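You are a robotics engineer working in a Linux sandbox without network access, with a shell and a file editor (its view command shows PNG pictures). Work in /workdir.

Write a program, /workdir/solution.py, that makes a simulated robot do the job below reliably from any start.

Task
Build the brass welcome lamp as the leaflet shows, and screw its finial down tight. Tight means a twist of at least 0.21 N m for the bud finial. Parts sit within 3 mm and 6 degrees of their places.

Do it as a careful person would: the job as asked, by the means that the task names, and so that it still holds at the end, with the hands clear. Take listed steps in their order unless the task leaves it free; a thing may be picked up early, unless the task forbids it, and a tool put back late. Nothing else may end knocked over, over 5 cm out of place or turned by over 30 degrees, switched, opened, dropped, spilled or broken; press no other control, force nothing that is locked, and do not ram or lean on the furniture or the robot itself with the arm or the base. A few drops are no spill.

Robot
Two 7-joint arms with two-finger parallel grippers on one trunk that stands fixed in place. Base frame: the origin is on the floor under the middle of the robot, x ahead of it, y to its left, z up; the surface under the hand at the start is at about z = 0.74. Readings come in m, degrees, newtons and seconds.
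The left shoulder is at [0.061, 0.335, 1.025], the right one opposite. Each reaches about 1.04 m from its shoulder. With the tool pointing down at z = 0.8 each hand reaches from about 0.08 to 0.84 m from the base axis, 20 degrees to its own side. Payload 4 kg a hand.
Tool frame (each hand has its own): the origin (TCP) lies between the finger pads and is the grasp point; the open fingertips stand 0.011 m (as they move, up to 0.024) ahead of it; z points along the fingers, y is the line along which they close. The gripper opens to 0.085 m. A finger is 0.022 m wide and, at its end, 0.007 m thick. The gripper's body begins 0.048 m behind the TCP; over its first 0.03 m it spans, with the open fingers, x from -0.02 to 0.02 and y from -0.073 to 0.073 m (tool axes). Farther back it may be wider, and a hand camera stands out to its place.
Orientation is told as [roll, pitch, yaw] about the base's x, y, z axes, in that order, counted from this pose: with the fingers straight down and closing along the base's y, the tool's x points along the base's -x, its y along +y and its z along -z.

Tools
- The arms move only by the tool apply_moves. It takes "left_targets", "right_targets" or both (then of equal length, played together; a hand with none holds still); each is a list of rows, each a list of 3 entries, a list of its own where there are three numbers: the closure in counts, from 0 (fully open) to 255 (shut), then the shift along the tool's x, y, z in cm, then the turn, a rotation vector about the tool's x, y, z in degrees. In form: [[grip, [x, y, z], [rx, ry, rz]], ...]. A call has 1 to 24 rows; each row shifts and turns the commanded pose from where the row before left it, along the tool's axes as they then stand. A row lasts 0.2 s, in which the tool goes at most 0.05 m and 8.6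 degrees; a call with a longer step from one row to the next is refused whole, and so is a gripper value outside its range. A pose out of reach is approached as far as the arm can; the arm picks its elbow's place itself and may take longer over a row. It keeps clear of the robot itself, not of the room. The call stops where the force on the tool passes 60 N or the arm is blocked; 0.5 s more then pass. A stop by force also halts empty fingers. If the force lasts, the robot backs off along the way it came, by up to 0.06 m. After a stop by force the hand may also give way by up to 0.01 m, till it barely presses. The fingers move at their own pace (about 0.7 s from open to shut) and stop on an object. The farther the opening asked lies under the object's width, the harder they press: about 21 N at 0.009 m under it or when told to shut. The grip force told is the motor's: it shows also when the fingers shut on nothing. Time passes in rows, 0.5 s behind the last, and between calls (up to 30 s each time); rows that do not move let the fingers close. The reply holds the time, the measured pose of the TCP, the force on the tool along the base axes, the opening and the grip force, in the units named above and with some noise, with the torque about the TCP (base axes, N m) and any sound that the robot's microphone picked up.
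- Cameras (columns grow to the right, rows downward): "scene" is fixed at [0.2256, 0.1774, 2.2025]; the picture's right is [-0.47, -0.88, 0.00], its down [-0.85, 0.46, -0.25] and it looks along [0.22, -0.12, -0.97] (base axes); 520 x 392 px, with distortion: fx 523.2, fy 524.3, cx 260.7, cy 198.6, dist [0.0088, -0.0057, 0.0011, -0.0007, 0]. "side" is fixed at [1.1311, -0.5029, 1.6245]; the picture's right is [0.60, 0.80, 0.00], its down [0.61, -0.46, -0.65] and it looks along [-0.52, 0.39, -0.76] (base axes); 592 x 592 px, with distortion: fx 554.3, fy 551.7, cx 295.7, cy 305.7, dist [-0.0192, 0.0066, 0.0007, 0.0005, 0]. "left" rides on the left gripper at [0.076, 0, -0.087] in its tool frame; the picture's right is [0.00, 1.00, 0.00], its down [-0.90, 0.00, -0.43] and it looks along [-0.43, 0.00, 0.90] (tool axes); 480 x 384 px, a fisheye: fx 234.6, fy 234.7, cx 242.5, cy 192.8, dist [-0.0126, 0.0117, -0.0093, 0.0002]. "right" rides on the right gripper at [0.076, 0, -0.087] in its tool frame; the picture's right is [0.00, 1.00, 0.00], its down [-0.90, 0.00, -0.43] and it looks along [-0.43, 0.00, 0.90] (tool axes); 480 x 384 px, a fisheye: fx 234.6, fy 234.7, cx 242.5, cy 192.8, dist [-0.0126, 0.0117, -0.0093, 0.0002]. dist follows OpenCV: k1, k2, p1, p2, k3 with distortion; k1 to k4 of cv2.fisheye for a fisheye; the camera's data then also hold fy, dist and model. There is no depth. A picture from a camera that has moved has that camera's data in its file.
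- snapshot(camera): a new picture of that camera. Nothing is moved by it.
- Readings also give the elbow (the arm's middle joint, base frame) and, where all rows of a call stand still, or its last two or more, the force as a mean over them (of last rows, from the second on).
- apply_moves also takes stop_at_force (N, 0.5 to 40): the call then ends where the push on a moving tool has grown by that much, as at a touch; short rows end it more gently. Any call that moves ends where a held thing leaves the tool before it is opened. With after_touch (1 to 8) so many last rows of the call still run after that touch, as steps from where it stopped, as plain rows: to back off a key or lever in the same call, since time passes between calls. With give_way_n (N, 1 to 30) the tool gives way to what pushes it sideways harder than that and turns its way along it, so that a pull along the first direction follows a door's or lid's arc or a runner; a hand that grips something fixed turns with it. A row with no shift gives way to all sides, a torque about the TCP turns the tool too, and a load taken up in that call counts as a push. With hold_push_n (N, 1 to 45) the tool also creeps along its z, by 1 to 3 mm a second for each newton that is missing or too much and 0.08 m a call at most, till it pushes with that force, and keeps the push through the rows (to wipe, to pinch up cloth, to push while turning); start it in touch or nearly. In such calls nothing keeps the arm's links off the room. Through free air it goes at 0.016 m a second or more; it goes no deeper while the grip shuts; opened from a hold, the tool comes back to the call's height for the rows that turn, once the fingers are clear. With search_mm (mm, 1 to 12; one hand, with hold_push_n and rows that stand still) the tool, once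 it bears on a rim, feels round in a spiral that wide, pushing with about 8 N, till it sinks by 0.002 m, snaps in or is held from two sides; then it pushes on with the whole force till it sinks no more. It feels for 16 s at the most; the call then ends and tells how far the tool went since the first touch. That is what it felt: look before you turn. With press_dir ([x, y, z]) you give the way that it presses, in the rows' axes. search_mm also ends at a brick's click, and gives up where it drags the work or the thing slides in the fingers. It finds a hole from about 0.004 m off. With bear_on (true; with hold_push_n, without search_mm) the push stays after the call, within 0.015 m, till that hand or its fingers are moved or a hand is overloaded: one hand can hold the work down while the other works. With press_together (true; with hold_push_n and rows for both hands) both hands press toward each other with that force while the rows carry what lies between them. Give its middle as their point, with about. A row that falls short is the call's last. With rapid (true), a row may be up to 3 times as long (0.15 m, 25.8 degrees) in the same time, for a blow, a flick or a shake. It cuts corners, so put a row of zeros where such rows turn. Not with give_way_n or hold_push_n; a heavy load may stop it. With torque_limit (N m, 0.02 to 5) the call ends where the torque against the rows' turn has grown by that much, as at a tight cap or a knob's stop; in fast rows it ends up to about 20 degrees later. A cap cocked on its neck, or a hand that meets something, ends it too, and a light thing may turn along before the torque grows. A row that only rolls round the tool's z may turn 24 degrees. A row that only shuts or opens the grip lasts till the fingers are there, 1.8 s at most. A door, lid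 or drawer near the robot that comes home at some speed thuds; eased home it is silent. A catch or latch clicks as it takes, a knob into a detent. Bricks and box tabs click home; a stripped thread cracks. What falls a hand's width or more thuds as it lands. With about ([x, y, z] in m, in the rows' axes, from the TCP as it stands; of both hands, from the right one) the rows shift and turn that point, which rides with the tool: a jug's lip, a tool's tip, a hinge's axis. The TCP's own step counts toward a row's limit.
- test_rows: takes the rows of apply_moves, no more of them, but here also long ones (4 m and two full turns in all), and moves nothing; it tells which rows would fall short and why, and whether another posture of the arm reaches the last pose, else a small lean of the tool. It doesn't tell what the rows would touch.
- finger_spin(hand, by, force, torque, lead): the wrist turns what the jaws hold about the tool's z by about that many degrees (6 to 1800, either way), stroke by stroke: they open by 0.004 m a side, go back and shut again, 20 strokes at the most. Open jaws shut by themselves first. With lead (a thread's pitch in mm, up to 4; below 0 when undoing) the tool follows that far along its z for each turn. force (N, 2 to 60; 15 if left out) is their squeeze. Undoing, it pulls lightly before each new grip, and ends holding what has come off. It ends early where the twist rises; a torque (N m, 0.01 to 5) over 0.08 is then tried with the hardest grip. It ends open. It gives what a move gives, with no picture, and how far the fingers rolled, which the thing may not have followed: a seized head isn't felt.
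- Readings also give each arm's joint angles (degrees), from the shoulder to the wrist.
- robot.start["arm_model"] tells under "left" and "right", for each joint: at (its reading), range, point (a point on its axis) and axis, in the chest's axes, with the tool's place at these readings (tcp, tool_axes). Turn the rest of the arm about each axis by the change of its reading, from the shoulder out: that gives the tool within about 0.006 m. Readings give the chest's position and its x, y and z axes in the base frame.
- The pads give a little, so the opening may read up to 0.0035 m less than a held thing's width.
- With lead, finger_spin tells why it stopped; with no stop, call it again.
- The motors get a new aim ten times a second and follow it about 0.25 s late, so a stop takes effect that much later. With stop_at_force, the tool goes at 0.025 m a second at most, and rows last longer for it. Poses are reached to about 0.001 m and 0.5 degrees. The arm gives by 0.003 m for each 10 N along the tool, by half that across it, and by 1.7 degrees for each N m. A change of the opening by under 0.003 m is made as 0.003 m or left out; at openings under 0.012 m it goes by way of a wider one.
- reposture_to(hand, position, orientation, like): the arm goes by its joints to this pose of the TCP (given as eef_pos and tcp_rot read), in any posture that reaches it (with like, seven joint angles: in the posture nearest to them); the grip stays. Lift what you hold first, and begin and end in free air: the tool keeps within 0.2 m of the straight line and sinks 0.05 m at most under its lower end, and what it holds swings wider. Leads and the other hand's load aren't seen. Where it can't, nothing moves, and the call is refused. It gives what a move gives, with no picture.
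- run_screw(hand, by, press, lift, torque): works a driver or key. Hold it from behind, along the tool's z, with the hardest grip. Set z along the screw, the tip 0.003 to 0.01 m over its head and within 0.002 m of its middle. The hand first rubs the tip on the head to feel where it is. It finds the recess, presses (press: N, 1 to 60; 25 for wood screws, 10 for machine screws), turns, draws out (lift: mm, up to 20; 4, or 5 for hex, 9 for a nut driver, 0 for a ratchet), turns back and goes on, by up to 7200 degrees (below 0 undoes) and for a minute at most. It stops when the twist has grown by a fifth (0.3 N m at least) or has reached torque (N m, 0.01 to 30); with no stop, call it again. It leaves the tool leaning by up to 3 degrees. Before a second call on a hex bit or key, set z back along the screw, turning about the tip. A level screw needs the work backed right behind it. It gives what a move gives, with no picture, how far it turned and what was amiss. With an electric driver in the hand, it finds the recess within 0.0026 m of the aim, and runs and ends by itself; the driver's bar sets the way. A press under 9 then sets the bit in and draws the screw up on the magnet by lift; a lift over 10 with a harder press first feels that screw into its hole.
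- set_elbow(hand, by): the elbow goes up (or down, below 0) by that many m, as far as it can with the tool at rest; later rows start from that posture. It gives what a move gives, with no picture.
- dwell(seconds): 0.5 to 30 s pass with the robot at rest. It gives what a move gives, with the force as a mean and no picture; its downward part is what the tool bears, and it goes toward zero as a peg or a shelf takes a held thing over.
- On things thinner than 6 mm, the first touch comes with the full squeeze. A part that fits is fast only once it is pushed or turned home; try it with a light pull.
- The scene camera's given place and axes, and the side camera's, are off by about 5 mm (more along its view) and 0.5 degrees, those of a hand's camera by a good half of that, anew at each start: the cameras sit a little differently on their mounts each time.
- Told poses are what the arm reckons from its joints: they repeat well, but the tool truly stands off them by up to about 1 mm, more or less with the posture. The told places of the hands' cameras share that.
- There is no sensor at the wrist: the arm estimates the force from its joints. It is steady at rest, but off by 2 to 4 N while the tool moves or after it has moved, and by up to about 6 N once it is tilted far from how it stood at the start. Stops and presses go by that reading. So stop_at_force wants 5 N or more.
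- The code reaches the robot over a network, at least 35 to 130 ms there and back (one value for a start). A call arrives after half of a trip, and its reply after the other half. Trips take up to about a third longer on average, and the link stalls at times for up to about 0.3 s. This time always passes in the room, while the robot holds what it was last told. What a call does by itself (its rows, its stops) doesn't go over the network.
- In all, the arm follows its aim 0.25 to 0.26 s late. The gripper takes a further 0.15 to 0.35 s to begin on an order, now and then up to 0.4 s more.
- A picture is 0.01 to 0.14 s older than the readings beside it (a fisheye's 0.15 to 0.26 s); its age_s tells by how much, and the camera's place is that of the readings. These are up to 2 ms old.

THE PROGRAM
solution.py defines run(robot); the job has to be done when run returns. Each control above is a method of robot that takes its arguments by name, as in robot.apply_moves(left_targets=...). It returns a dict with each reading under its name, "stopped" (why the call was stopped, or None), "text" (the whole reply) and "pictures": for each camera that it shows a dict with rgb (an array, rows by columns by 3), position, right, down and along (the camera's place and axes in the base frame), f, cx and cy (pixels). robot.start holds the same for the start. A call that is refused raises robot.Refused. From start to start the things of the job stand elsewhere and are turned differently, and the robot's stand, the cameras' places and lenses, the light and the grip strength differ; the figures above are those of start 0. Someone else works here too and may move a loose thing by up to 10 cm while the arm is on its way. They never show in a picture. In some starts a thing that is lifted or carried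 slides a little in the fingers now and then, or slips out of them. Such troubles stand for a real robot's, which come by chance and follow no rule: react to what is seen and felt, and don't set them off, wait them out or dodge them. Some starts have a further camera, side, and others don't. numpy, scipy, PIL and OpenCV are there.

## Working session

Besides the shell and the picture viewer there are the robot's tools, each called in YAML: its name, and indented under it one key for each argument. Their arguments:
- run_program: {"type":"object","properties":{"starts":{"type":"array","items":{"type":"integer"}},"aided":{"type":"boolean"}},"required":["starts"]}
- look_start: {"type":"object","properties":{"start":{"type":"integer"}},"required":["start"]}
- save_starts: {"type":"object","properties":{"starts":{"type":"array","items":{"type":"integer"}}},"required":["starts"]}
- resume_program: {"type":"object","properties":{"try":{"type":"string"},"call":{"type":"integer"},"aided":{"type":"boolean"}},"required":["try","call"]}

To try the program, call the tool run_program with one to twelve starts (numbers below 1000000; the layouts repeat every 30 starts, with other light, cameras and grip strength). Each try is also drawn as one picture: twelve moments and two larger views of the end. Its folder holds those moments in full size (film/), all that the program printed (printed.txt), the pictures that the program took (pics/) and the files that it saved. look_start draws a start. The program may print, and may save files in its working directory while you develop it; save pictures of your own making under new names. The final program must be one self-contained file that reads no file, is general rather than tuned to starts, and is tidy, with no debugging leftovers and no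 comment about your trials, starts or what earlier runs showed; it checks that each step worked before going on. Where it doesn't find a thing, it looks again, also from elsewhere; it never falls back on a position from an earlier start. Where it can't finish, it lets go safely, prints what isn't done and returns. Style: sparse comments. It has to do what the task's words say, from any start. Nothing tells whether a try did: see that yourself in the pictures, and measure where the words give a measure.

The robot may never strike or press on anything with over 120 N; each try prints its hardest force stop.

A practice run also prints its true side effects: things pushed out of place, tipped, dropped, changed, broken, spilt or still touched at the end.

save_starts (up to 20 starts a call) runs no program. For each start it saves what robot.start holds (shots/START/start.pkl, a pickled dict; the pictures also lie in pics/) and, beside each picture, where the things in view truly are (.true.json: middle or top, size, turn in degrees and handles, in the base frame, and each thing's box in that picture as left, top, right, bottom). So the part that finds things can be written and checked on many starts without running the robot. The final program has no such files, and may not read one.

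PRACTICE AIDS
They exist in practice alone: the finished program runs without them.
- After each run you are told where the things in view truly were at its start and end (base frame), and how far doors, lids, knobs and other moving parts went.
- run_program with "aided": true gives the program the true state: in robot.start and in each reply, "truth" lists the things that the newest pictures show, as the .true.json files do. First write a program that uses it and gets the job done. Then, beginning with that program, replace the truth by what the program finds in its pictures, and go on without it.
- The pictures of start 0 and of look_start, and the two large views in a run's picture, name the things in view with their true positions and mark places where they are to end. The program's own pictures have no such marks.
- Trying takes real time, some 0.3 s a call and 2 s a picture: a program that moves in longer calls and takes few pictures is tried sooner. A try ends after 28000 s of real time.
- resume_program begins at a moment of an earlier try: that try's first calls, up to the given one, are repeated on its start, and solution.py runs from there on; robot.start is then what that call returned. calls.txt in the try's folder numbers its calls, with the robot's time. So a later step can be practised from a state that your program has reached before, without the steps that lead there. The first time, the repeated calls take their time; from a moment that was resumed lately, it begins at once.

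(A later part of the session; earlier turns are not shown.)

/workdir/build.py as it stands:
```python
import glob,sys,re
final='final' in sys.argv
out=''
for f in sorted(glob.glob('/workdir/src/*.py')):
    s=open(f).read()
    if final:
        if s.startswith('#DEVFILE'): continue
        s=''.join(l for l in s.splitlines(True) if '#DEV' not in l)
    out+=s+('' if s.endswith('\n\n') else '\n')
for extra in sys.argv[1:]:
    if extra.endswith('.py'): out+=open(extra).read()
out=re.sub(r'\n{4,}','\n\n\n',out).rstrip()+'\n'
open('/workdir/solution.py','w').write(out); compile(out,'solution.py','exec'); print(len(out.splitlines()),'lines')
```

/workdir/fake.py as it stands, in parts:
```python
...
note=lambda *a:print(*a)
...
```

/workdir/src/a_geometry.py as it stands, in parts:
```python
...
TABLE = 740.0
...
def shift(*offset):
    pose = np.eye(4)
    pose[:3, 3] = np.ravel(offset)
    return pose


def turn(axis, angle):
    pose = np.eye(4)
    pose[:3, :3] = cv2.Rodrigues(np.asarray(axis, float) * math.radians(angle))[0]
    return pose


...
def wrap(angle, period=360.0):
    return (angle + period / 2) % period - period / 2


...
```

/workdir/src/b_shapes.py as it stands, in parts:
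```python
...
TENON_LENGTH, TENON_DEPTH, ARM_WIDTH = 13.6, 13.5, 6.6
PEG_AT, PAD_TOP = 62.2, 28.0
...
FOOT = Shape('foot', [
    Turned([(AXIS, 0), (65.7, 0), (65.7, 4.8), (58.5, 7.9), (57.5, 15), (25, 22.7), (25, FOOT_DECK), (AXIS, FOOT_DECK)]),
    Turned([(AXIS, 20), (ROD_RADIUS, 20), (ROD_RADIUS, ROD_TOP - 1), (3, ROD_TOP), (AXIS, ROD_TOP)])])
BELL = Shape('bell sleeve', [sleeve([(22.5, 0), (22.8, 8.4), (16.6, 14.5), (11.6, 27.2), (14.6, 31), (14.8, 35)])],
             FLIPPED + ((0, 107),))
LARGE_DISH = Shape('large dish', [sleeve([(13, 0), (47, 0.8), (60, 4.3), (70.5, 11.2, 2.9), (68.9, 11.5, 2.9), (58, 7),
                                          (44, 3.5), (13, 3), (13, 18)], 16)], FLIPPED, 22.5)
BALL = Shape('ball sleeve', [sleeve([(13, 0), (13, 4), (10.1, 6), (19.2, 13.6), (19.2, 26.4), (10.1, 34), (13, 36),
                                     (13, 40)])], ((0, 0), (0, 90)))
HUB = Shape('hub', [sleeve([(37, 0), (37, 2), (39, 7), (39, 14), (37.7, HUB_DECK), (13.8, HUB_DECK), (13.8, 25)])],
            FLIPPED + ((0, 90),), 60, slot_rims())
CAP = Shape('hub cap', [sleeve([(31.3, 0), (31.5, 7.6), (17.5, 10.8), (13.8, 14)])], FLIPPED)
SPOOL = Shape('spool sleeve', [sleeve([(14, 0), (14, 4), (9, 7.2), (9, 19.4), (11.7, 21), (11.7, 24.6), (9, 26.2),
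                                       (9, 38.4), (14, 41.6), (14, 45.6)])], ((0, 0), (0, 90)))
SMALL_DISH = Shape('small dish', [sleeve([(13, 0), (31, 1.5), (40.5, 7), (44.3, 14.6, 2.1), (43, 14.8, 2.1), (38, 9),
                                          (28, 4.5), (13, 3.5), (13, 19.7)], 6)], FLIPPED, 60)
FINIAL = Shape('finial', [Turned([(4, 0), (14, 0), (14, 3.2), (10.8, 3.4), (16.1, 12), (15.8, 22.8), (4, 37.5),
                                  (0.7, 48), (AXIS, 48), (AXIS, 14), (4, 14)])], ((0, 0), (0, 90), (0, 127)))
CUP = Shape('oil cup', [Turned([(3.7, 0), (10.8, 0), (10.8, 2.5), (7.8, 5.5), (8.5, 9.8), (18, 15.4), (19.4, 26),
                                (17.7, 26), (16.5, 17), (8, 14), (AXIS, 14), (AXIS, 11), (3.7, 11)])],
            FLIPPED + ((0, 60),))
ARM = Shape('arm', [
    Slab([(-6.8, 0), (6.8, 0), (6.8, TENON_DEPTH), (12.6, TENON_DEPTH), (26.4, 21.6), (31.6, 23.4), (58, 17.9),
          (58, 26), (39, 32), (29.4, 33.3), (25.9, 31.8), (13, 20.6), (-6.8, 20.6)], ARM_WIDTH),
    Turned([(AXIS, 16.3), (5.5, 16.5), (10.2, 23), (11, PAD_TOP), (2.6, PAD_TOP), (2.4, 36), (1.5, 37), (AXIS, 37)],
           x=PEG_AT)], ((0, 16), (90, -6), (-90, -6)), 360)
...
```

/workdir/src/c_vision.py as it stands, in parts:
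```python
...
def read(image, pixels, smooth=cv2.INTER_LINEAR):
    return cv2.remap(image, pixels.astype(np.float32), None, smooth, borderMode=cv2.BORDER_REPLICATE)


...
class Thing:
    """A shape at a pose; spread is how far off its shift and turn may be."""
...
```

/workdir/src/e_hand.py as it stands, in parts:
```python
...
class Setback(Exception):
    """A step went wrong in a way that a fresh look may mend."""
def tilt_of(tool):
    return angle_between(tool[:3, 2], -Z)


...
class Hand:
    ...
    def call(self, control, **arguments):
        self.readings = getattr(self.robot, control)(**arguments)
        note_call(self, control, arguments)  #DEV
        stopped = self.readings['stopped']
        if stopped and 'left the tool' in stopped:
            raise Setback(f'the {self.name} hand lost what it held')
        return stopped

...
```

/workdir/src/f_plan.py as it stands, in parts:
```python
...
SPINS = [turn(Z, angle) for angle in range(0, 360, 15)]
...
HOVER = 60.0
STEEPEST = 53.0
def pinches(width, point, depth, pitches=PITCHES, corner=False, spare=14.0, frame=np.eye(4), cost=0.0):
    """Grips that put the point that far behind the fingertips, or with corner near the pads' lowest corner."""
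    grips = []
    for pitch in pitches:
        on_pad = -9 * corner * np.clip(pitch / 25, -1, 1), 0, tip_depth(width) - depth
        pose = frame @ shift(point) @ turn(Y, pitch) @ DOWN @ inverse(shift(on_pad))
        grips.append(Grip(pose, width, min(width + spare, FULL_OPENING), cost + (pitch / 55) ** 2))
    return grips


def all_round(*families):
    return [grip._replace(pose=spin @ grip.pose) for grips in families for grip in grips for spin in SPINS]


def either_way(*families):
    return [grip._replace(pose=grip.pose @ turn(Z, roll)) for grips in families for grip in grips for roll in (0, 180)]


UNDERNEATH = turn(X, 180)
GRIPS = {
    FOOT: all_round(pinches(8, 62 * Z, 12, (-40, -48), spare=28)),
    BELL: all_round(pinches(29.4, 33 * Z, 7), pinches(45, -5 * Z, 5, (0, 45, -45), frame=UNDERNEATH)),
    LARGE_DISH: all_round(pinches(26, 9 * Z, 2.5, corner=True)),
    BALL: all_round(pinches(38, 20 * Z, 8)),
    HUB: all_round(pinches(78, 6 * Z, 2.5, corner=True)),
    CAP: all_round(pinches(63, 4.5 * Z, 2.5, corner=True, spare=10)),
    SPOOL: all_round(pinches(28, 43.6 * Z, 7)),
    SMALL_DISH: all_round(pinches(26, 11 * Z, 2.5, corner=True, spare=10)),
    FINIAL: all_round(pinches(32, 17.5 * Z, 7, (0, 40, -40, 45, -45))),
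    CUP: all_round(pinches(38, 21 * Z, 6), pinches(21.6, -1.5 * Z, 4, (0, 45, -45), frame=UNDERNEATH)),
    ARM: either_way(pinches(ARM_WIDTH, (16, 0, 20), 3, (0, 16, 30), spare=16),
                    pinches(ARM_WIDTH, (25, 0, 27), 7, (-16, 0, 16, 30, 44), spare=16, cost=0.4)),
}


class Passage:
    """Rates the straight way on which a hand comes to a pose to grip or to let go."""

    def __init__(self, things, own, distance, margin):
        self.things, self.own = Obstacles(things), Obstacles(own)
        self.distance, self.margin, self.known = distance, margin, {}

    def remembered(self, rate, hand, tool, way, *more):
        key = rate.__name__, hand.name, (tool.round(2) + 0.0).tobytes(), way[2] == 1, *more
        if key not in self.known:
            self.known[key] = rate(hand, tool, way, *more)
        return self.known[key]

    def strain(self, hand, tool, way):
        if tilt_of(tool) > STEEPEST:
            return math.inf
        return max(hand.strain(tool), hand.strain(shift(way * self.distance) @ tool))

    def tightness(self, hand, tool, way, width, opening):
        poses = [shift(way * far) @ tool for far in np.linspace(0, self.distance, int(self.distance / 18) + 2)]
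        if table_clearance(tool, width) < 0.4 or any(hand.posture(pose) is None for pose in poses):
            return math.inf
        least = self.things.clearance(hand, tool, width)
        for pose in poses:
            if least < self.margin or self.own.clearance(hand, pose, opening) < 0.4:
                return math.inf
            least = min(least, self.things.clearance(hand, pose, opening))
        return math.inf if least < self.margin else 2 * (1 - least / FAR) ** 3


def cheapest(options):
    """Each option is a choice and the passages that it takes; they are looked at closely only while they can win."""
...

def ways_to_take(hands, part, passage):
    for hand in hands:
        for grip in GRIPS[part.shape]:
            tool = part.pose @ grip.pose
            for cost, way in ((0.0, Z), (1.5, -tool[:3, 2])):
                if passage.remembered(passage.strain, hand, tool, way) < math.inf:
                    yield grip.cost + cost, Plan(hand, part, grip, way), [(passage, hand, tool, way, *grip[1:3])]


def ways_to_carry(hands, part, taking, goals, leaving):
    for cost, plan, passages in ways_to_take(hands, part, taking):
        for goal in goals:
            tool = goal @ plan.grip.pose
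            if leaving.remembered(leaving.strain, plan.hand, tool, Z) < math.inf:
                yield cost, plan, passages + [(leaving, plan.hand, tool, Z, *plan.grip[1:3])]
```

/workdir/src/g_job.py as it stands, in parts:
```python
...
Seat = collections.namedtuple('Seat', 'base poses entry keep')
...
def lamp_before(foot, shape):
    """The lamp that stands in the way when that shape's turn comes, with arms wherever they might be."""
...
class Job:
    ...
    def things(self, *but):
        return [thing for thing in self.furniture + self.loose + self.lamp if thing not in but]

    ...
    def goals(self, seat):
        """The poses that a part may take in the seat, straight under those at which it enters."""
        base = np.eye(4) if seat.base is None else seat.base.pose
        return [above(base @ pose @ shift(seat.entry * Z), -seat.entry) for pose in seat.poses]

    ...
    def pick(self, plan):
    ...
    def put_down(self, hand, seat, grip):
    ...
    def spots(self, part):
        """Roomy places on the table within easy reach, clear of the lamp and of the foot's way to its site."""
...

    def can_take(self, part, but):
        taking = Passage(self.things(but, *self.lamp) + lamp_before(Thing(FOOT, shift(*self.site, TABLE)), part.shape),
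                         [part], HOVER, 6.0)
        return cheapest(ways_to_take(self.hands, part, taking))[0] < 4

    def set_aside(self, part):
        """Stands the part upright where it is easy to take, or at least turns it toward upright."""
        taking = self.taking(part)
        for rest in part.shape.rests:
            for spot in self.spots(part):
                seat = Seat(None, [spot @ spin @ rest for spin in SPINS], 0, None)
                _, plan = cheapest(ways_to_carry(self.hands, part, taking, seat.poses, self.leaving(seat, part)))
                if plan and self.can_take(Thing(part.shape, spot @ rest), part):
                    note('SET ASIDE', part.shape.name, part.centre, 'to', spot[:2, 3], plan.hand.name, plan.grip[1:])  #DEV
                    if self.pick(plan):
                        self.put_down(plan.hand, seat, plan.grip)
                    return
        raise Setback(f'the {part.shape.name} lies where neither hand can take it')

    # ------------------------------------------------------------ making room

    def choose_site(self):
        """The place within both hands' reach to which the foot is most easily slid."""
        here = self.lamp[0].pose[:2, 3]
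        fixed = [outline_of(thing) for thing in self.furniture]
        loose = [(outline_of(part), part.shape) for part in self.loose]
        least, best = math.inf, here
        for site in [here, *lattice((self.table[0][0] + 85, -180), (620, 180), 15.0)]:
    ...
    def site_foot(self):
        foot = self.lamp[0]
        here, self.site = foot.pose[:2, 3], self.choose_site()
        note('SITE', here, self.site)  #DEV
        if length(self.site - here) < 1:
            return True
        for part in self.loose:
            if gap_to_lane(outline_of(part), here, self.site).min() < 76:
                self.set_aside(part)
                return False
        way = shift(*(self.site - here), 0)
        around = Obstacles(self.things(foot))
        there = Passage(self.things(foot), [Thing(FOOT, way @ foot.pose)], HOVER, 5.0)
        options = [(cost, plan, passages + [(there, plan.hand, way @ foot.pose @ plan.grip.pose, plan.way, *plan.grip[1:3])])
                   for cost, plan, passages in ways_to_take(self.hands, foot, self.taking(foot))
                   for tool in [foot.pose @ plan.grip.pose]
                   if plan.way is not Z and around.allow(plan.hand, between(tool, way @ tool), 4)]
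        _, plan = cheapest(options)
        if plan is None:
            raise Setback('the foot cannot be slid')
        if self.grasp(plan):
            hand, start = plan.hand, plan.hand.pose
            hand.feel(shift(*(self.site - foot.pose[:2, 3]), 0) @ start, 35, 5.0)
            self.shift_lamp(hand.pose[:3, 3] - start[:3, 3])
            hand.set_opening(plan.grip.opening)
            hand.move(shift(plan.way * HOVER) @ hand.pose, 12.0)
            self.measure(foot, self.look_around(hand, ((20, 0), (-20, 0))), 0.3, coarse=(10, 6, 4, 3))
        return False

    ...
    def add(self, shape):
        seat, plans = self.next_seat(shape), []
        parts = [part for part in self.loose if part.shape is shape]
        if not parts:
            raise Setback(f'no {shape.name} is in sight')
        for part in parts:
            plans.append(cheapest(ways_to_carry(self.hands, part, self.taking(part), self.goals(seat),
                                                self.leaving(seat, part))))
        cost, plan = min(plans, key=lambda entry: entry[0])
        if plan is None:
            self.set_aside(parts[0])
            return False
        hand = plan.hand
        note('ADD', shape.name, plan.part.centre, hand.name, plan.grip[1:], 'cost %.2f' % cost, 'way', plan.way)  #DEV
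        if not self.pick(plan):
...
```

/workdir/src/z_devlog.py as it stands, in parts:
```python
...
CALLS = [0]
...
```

```bash
cd /workdir; python3 - <<'E'
s=open('src/f_plan.py').read()
a=s.index("UNDERNEATH ="); b=s.index("class Passage")
s=s[:a]+'''UNDERNEATH = turn(X, 180)
SIDEWAYS = (90, -90, 135, -135)
GRIPS = {
    FOOT: all_round(pinches(8, 62 * Z, 12, (-40, -48), spare=28)),
    BELL: all_round(pinches(29.4, 33 * Z, 7)),
    LARGE_DISH: all_round(pinches(26, 9 * Z, 2.5, corner=True)),
    BALL: all_round(pinches(38, 20 * Z, 8)),
    HUB: all_round(pinches(78, 6 * Z, 2.5, corner=True)),
    CAP: all_round(pinches(63, 4.5 * Z, 2.5, corner=True, spare=10)),
    SPOOL: all_round(pinches(28, 43.6 * Z, 7)),
    SMALL_DISH: all_round(pinches(26, 11 * Z, 2.5, corner=True, spare=10)),
    FINIAL: all_round(pinches(32, 17.5 * Z, 7, (0,))),
    CUP: all_round(pinches(38, 21 * Z, 6)),
    ARM: either_way(pinches(ARM_WIDTH, (16, 0, 20), 3, (0, 16, 30), spare=13),
                    pinches(ARM_WIDTH, (25, 0, 27), 7, (-16, 0, 16, 30, 44), spare=13, cost=0.4)),
}
SPARE_GRIPS = {
    BELL: all_round(pinches(45, -5 * Z, 5, (0, 45, -45, 90, -90), frame=UNDERNEATH)),
    BALL: all_round(pinches(38, 20 * Z, 8, (90, -90))),
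    SPOOL: all_round(pinches(28, 43.6 * Z, 5, (90, -90))),
    FINIAL: all_round(pinches(32, 17.5 * Z, 7, (42, -42, 47, -47, *SIDEWAYS))),
    CUP: all_round(pinches(38, 21 * Z, 5, (*SIDEWAYS, 180))),
    ARM: either_way(*(pinches(width, point, depth, range(-64, 49, 16), spare=10, cost=0.5) for width, point, depth in (
        (ARM_WIDTH, (22, 0, 24), 4), (ARM_WIDTH, (36, 0, 28), 5), (22, (PEG_AT, 0, 26), 4)))),
}


'''+s[b:]
s=s.replace('''def ways_to_take(hands, part, passage):
    for hand in hands:
        for grip in GRIPS[part.shape]:''','''def all_grips(shape):
    return GRIPS[shape] + SPARE_GRIPS.get(shape, [])


def ways_to_take(hands, part, grips, passage):
    for hand in hands:
        for grip in grips:''')
s=s.replace("def ways_to_carry(hands, part, taking, goals, leaving):\n    for cost, plan, passages in ways_to_take(hands, part, taking):","def ways_to_carry(hands, part, grips, taking, goals, leaving):\n    for cost, plan, passages in ways_to_take(hands, part, grips, taking):")
s=s.replace("cost + (pitch / 55) ** 2","cost + (wrap(pitch, 90 if abs(pitch) > 70 else 360) / 55) ** 2")
open('src/f_plan.py','w').write(s)
s=open('src/g_job.py').read()
a=s.index("    def can_take"); b=s.index("    # ------------------------------------------------------------ making room")
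s=s[:a]+'''    def can_take(self, part, but):
        """Whether a hand will get at the part, with a grip that can stand it upright, when its turn comes."""
        lamp = lamp_before(Thing(FOOT, shift(*self.site, TABLE)), part.shape)
        taking = Passage(self.things(but, *self.lamp) + lamp, [part], HOVER, 3.5)
        grips = [grip for grip in all_grips(part.shape) if tilt_of(part.shape.rests[0] @ grip.pose) < STEEPEST]
        return cheapest(ways_to_take(self.hands, part, grips, taking))[0] < 5

    def set_aside(self, part):
        """Stands the part upright where it is easy to take, or else lays it so that it can be stood up."""
        taking, grips = self.taking(part), all_grips(part.shape)
        for rest in part.shape.rests:
            for spot in self.spots(part):
                seat = Seat(None, [spot @ spin @ rest for spin in SPINS[::2]], 0, None)
                leaving = self.leaving(seat, part)
                if cheapest(ways_to_carry(self.hands, part, grips, taking, seat.poses, leaving))[1] is None:
                    continue
                seat = seat._replace(poses=[pose for pose in seat.poses if self.can_take(Thing(part.shape, pose), part)])
                _, plan = cheapest(ways_to_carry(self.hands, part, grips, taking, seat.poses, leaving))
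                if plan:
                    note('SET ASIDE', part.shape.name, part.centre, 'to', spot[:2, 3], plan.hand.name, plan.grip[1:])  #DEV
                    if self.pick(plan):
                        self.put_down(plan.hand, seat, plan.grip)
                    return
        raise Setback(f'the {part.shape.name} lies where neither hand can take it')

'''+s[b:]
s=s.replace("ways_to_take(self.hands, foot, self.taking(foot))","ways_to_take(self.hands, foot, GRIPS[FOOT], self.taking(foot))")
s=s.replace("ways_to_carry(self.hands, part, self.taking(part), self.goals(seat),","ways_to_carry(self.hands, part, GRIPS[shape], self.taking(part), self.goals(seat),")
open('src/g_job.py','w').write(s)
E
python3 build.py;  python3 fake.py 011_start{4,7}
```

```text
1661 lines
[-30.4   19.4    0.    79.44   0.    81.16 149.7 ] [11.6, 21.8, -28.1, 78.7, 10.2, 81.9, 140.7] [25.12  5.45  0.   88.98  0.   85.57 25.12]
011_start4 [512.9  158.43] [491.  122.4] 0.4s lane []
  shut in [('finial', array([487., 478., 756.])), ('arm', array([441.,  26., 751.]))] 1.5s
011_start7 [567.28  -7.61] [567.28  -7.61] 0.4s lane []
  shut in [] 1.9s
```

run_program:
  starts: [1]

```text
start 1: the program crashed; ended at 31 s after 10 calls; force stops 0; side effects: none; picture: runs/013_start1/film.png
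truly, at the start (base frame, m): lamp foot middle [0.602, -0.087, 0.858], turned -92.0 degrees; bell sleeve middle [0.732, -0.064, 0.758], turned -125.0 degrees; large drip dish middle [0.672, 0.1, 0.749], turned -80.0 degrees; ball sleeve middle [0.435, 0.312, 0.76], turned -81.0 degrees; arm hub middle [0.537, 0.307, 0.752], turned -129.0 degrees; lamp arm middle [0.453, -0.174, 0.75], turned 43.0 degrees; oil cup middle [0.552, -0.217, 0.753], turned -64.0 degrees; lamp arm middle [0.371, -0.26, 0.75], turned 65.0 degrees; oil cup middle [0.691, -0.323, 0.753], turned 161.0 degrees; lamp arm middle [0.528, -0.365, 0.765], turned -3.0 degrees; oil cup middle [0.649, -0.519, 0.753], turned -7.0 degrees; lamp arm middle [0.398, -0.5, 0.75], turned -64.0 degrees; oil cup middle [0.76, -0.224, 0.753], turned -40.0 degrees; lamp arm middle [0.556, -0.44, 0.761], turned 171.0 degrees; oil cup middle [0.737, -0.453, 0.753], turned 176.0 degrees; lamp arm middle [0.399, -0.366, 0.75], turned -140.0 degrees
truly, at the end (base frame, m): lamp foot middle [0.602, -0.087, 0.858], turned -92.0 degrees; bell sleeve middle [0.732, -0.064, 0.758], turned -125.0 degrees; large drip dish middle [0.672, 0.1, 0.749], turned -80.0 degrees; ball sleeve middle [0.435, 0.312, 0.76], turned -81.0 degrees; arm hub middle [0.537, 0.307, 0.752], turned -129.0 degrees; lamp arm middle [0.453, -0.174, 0.75], turned 43.0 degrees; oil cup middle [0.552, -0.217, 0.753], turned -64.0 degrees; lamp arm middle [0.371, -0.26, 0.75], turned 65.0 degrees; oil cup middle [0.691, -0.323, 0.753], turned 161.0 degrees; lamp arm middle [0.528, -0.365, 0.765], turned -3.0 degrees; oil cup middle [0.649, -0.519, 0.753], turned -7.0 degrees; lamp arm middle [0.398, -0.5, 0.75], turned -64.0 degrees; oil cup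 middle [0.76, -0.224, 0.753], turned -40.0 degrees; lamp arm middle [0.556, -0.44, 0.761], turned 171.0 degrees; oil cup middle [0.737, -0.453, 0.753], turned 176.0 degrees; lamp arm middle [0.399, -0.366, 0.75], turned -140.0 degrees
Traceback (most recent call last):
  File "solution.py", line 1631, in run
    job.build()
    ~~~~~~~~~^^
  File "solution.py", line 1616, in build
    self.persist(self.survey)
    ~~~~~~~~~~~~^^^^^^^^^^^^^
  File "solution.py", line 1606, in persist
    if step(*arguments):
       ~~~~^^^^^^^^^^^^
  File "solution.py", line 1265, in survey
    views.append(hand.look())
                 ~~~~~~~~~^^
  File "solution.py", line 935, in look
    self.call('snapshot', camera=self.name)
    ~~~~~~~~~^^^^^^^^^^^^^^^^^^^^^^^^^^^^^^
  File "solution.py", line 890, in call
    note_call(self, control, arguments)  #DEV
    ~~~~~~~~~^^^^^^^^^^^^^^^^^^^^^^^^^^
  File "solution.py", line 1649, in note_call
    q = np.array(hand.reading('joint angles')) * [-hand.side, 1, hand.side, 1, hand.side, 1, hand.side]; mine = hand.posture(hand.pose)
                 ~~~~~~~~~~~~^^^^^^^^^^^^^^^^
  File "solution.py", line 847, in reading
    return self.readings[f'{self.name}_{name}']
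           ~~~~~~~~~~~~~^^^^^^^^^^^^^^^^^^^^^^^
KeyError: 'left_joint angles'
```

```bash
cd /workdir; python3 - <<'E'
s=open('src/e_hand.py').read()
s=s.replace("""        self.call('snapshot', camera=self.name)
        rgb = np.asarray(self.readings['pictures'][self.name]['rgb'])
""","""        rgb = np.asarray(self.robot.snapshot(camera=self.name)['pictures'][self.name]['rgb'])
        CALLS[0] += 1  #DEV
""")
open('src/e_hand.py','w').write(s)
E
python3 build.py; cut -c1-260 runs/013_start1/log.txt
```

```text
1661 lines
 .1 l appl 3  t1 [ 533.1  104.6 1090.3] F [ 2.   0.4 -1.5] w85.1 q [-10  33 -31  58  16  93 144] [-25  30   0  58   0  92 155]  
 .2 r appl 5  t3 [ 544.5 -311.3 1090.3] F [-0.3  0.4 -1.8] w85.1 q [ -29   35   63   66  -31   94 -154] None  
 .3 r appl 10  t5 [ 380.  -480.3 1110. ] F [-0.1  0.4  0.6] w85.1 q [ -83   33   98   88  -33   96 -167] [-25   5   0  89   0  85 155]  
 .4 r repo 0  t13 [ 379.7 -480.3 1110.1] F [ 1.   0.3 -0.9] w85.1 q [-28   6   3  89   0  86 -25] [-25   6   0  89   0  86 -25]  
 .5 l appl 17  t17 [ 380.   480.4 1110.8] F [ 1.6 -1.9 -0.4] w85.1 q [ 84  26 -90  87  26  92 176] [  25    5    0   89    0   86 -155]  
 .6 l repo 0  t26 [ 380.3  479.9 1110.6] F [ 2.1  0.  -1.3] w85.1 q [28  6 -4 89  0 86 25] [25  5  0 89  0 86 25]  
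 .7 l appl 1  t26 [ 379.9  480.  1109.5] F [ 2.  -0.1 -1.2] w85.1 q [28  6 -4 89  0 86 25] [25  5  0 89  0 86 25]  
 .8 l appl 14  t30 [ 480.3  529.7 1045.3] F [ 1.2 -0.3 -0.5] w85.1 q [ 32  23 -11  79   4  79 112] [ 25  22   0  79   0  79 115]  
 .9 l appl 1  t31 [ 480.2  529.6 1045.5] F [ 1.2 -0.3 -0.6] w85.1 q [ 32  22 -11  79   4  79 112] [ 25  22   0  79   0  79 115]  
```

run_program:
  starts: [1]

```text
start 1: the program ran to its end; ended at 256 s after 167 calls; force stops 0; side effects: wl drip is still touched; picture: runs/014_start1/film.png
truly, at the start (base frame, m): lamp foot middle [0.602, -0.087, 0.858], turned -92.0 degrees; bell sleeve middle [0.732, -0.064, 0.758], turned -125.0 degrees; large drip dish middle [0.672, 0.1, 0.749], turned -80.0 degrees; ball sleeve middle [0.435, 0.312, 0.76], turned -81.0 degrees; arm hub middle [0.537, 0.307, 0.752], turned -129.0 degrees; lamp arm middle [0.453, -0.174, 0.75], turned 43.0 degrees; oil cup middle [0.552, -0.217, 0.753], turned -64.0 degrees; lamp arm middle [0.371, -0.26, 0.75], turned 65.0 degrees; oil cup middle [0.691, -0.323, 0.753], turned 161.0 degrees; lamp arm middle [0.528, -0.365, 0.765], turned -3.0 degrees; oil cup middle [0.649, -0.519, 0.753], turned -7.0 degrees; lamp arm middle [0.398, -0.5, 0.75], turned -64.0 degrees; oil cup middle [0.76, -0.224, 0.753], turned -40.0 degrees; lamp arm middle [0.556, -0.44, 0.761], turned 171.0 degrees; oil cup middle [0.737, -0.453, 0.753], turned 176.0 degrees; lamp arm middle [0.399, -0.366, 0.75], turned -140.0 degrees
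truly, at the end (base frame, m): lamp foot middle [0.57, -0.045, 0.858], turned -87.0 degrees; bell sleeve middle [0.57, -0.044, 0.785], turned -110.0 degrees; large drip dish middle [0.57, -0.044, 0.814], turned -90.0 degrees; ball sleeve middle [0.435, 0.312, 0.76], turned -81.0 degrees; arm hub middle [0.537, 0.307, 0.752], turned -129.0 degrees; lamp arm middle [0.453, -0.174, 0.75], turned 43.0 degrees; oil cup middle [0.552, -0.217, 0.753], turned -64.0 degrees; lamp arm middle [0.371, -0.26, 0.75], turned 65.0 degrees; oil cup middle [0.691, -0.323, 0.753], turned 161.0 degrees; lamp arm middle [0.528, -0.365, 0.765], turned -3.0 degrees; oil cup middle [0.649, -0.519, 0.753], turned -7.0 degrees; lamp arm middle [0.398, -0.5, 0.75], turned -64.0 degrees; oil cup middle [0.76, -0.224, 0.753], turned -40.0 degrees; lamp arm middle [0.556, -0.44, 0.761], turned 171.0 degrees; oil cup middle [0.737, -0.453, 0.753], turned 176.0 degrees; lamp arm middle [0.399, -0.366, 0.75], turned -140.0 degrees
Not done:  2
```

```bash
cd /workdir; ls; wc -l src/*; grep -v '^ \.' runs/014_start1/log.txt | tail -60
```

```text
base.py
build.py
dev.py
devfit.py
ex1.py
ex2.py
ex3.py
ex4.py
fake.py
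geo.py
leaf.py
mont.py
ortho.py
pics
rect.py
runs
shapefit.py
shots
solution.py
src
start0
t1.py
t2.py
t3.py
t4.py
t5.py
t6.py
truth.py
v
xbase.py
  102 src/a_geometry.py
  175 src/b_shapes.py
  299 src/c_vision.py
  241 src/d_survey.py
  214 src/e_hand.py
  121 src/f_plan.py
  481 src/g_job.py
   25 src/z_devlog.py
 1658 total
survey [('oil cup', 735, -451, 753, 0.98, 0), ('oil cup', 648, -518, 753, 0.95, 0), ('oil cup', 689, -324, 753, 0.93, 0), ('oil cup', 663, -391, 753, 0.91, 0), ('oil cup', 757, -224, 753, 0.9, 0), ('oil cup', 552, -217, 753, 0.89, 0), ('arm', 371, -260, 751, 0.73, 16), ('foot', 602, -87, 858, 0.7, 0), ('small dish', 668, 409, 750, 0.7, 0), ('arm', 528, -365, 765, 0.7, 1), ('bell sleeve', 732, -64, 758, 0.69, 0), ('arm', 453, -174, 751, 0.66, 16), ('arm', 398, -500, 751, 0.66, 16), ('arm', 556, -440, 761, 0.65, 2), ('arm', 399, -367, 751, 0.62, 16), ('hub', 537, 307, 753, 0.6, 0), ('large dish', 671, 100, 749, 0.57, 0), ('hub cap', 409, 226, 747, 0.55, 0), ('spool sleeve', 477, 217, 763, 0.54, 0), ('ball sleeve', 434, 313, 760, 0.54, 0), ('finial', 472, 116, 756, 0.53, 90)] [array([ 0.5,  1.7, -0.5, -0.3, -0.3, -0.2]), array([ 0.7,  2. , -0.6, -0.2,  0.1, -0.1])] [array([ 331., -669.]), array([1027.,  528.])] [('leaflet', array([818.5, -10. ]), 0), ('rack', array([ 533.3, -385.9]), 177)]
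SITE [601.9 -87.4] [561.7 -36. ]
fit 0 grasp foot score 0.61 at [601.5 -87.2 740. ] moved [-0.4  0.2  0.  -0.  -0.   0. ] doubt [0.31, 0.38, 0.28]
fit 1 grasp foot score 0.59 at [601.5 -87.2 740.1] moved [ 0.  -0.   0.1 -0.  -0.   0. ] doubt [0.23, 0.3, 0.26]
fit 2 site_foot foot score 0.61 at [569.5 -44.8 740.1] moved [ 0.5 -1.3  0.   0.   0.   0. ] doubt [0.3, 0.35, 0.28]
SITE [569.5 -44.8] [569.5 -44.8]
ADD bell sleeve [731.9 -63.9 757.5] right (29.4, 43.4, 0.33851239669421485) cost 0.76 way [0. 0. 1.]
fit 3 grasp bell sleeve score 0.69 at [731.8 -64.6 740.1] moved [-0.  -0.7  0.1  0.  -0.   0. ] doubt [0.26, 0.41, 0.36]
fit 4 grasp bell sleeve score 0.72 at [731.7 -64.8 740.3] moved [-0.1 -0.2  0.1  0.  -0.   0. ] doubt [0.2, 0.37, 0.27]
fit 5 check_hold bell sleeve score 0.81 at [16.6 -0.3 44.3] moved [ 0.1  0.  -0.4  0.4 -0.5 -0.2] doubt [0.51, 0.28, 0.85]
fit 6 check_hold bell sleeve score 0.80 at [16.5 -0.1 44.7] moved [-0.1  0.2 -0.1  0.1 -0.3 -0. ] doubt [0.3, 0.29, 0.46]
fit 7 aim foot score 0.67 at [569.4 -45.8 740.3] moved [-0.1 -1.   0.1  0.  -0.  -0. ] doubt [0.46, 0.55, 0.29]
fit 8 aim foot score 0.53 at [569.4 -45.2 740.1] moved [-0.1 -0.4  0.  -0.  -0.  -0. ] doubt [0.21, 0.58, 0.28]
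fit 9 check_hold bell sleeve score 0.81 at [16.6  0.1 44.4] moved [ 0.1  0.2 -0.3 -0.3 -0.2  0.2] doubt [0.31, 0.17, 0.5]
fit 10 check_hold bell sleeve score 0.80 at [16.5  0.1 44.5] moved [ 0.   0.2 -0.2 -0.2 -0.1  0.1] doubt [0.23, 0.17, 0.37]
peck 0 0 off line [ 0.7  0.4 -7.6]
seated [ 0.2 -0.   0.5]
fit 11 add bell sleeve score 0.53 at [570.2 -44.8 768.2] moved [ 0.8  0.4  0.1  0.4 -0.3 -0. ] doubt [0.3, 0.77, 0.64]
ADD large dish [671.1 100.  749.1] left (26, 40.0, 0.5289256198347108) cost 0.85 way [0. 0. 1.]
fit 12 grasp large dish score 0.77 at [671.4  99.  740.2] moved [ 0.3 -1.1  0.1 -0.   0.   0.3] doubt [0.23, 0.3, 0.27]
fit 13 grasp large dish score 0.75 at [671.4  99.1 740.4] moved [0.  0.1 0.2 0.1 0.  0. ] doubt [0.18, 0.25, 0.19]
fit 14 check_hold large dish score 0.72 at [15.   0.1 28.3] moved [-0.1  0.2 -0.5  0.2  0.   0.1] doubt [0.34, 0.33, 0.45]
fit 15 check_hold large dish score 0.71 at [15.   0.1 28.6] moved [-0.1  0.3 -0.3  0.1  0.1  0.1] doubt [0.28, 0.33, 0.37]
fit 16 aim foot score 0.78 at [569.  -45.5 740.2] moved [-0.4 -0.3  0.1  0.  -0.   0. ] doubt [0.44, 0.56, 0.3]
fit 17 aim foot score 0.59 at [569.6 -44.2 740.1] moved [ 0.2  1.  -0.   0.   0.  -0. ] doubt [0.26, 0.63, 0.3]
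fit 18 check_hold large dish score 0.70 at [14.9  0.1 28.4] moved [-0.1 -0.  -0.2 -0.  -0.2  0. ] doubt [0.19, 0.2, 0.27]
fit 19 check_hold large dish score 0.70 at [14.9  0.1 28.4] moved [-0.1 -0.  -0.2 -0.  -0.1  0. ] doubt [0.18, 0.19, 0.24]
peck 0 0 off line [ 0.2 -0.5 -7.7]
seated [-0.2 -0.3  3.3]
SETBACK the large dish is stuck
```

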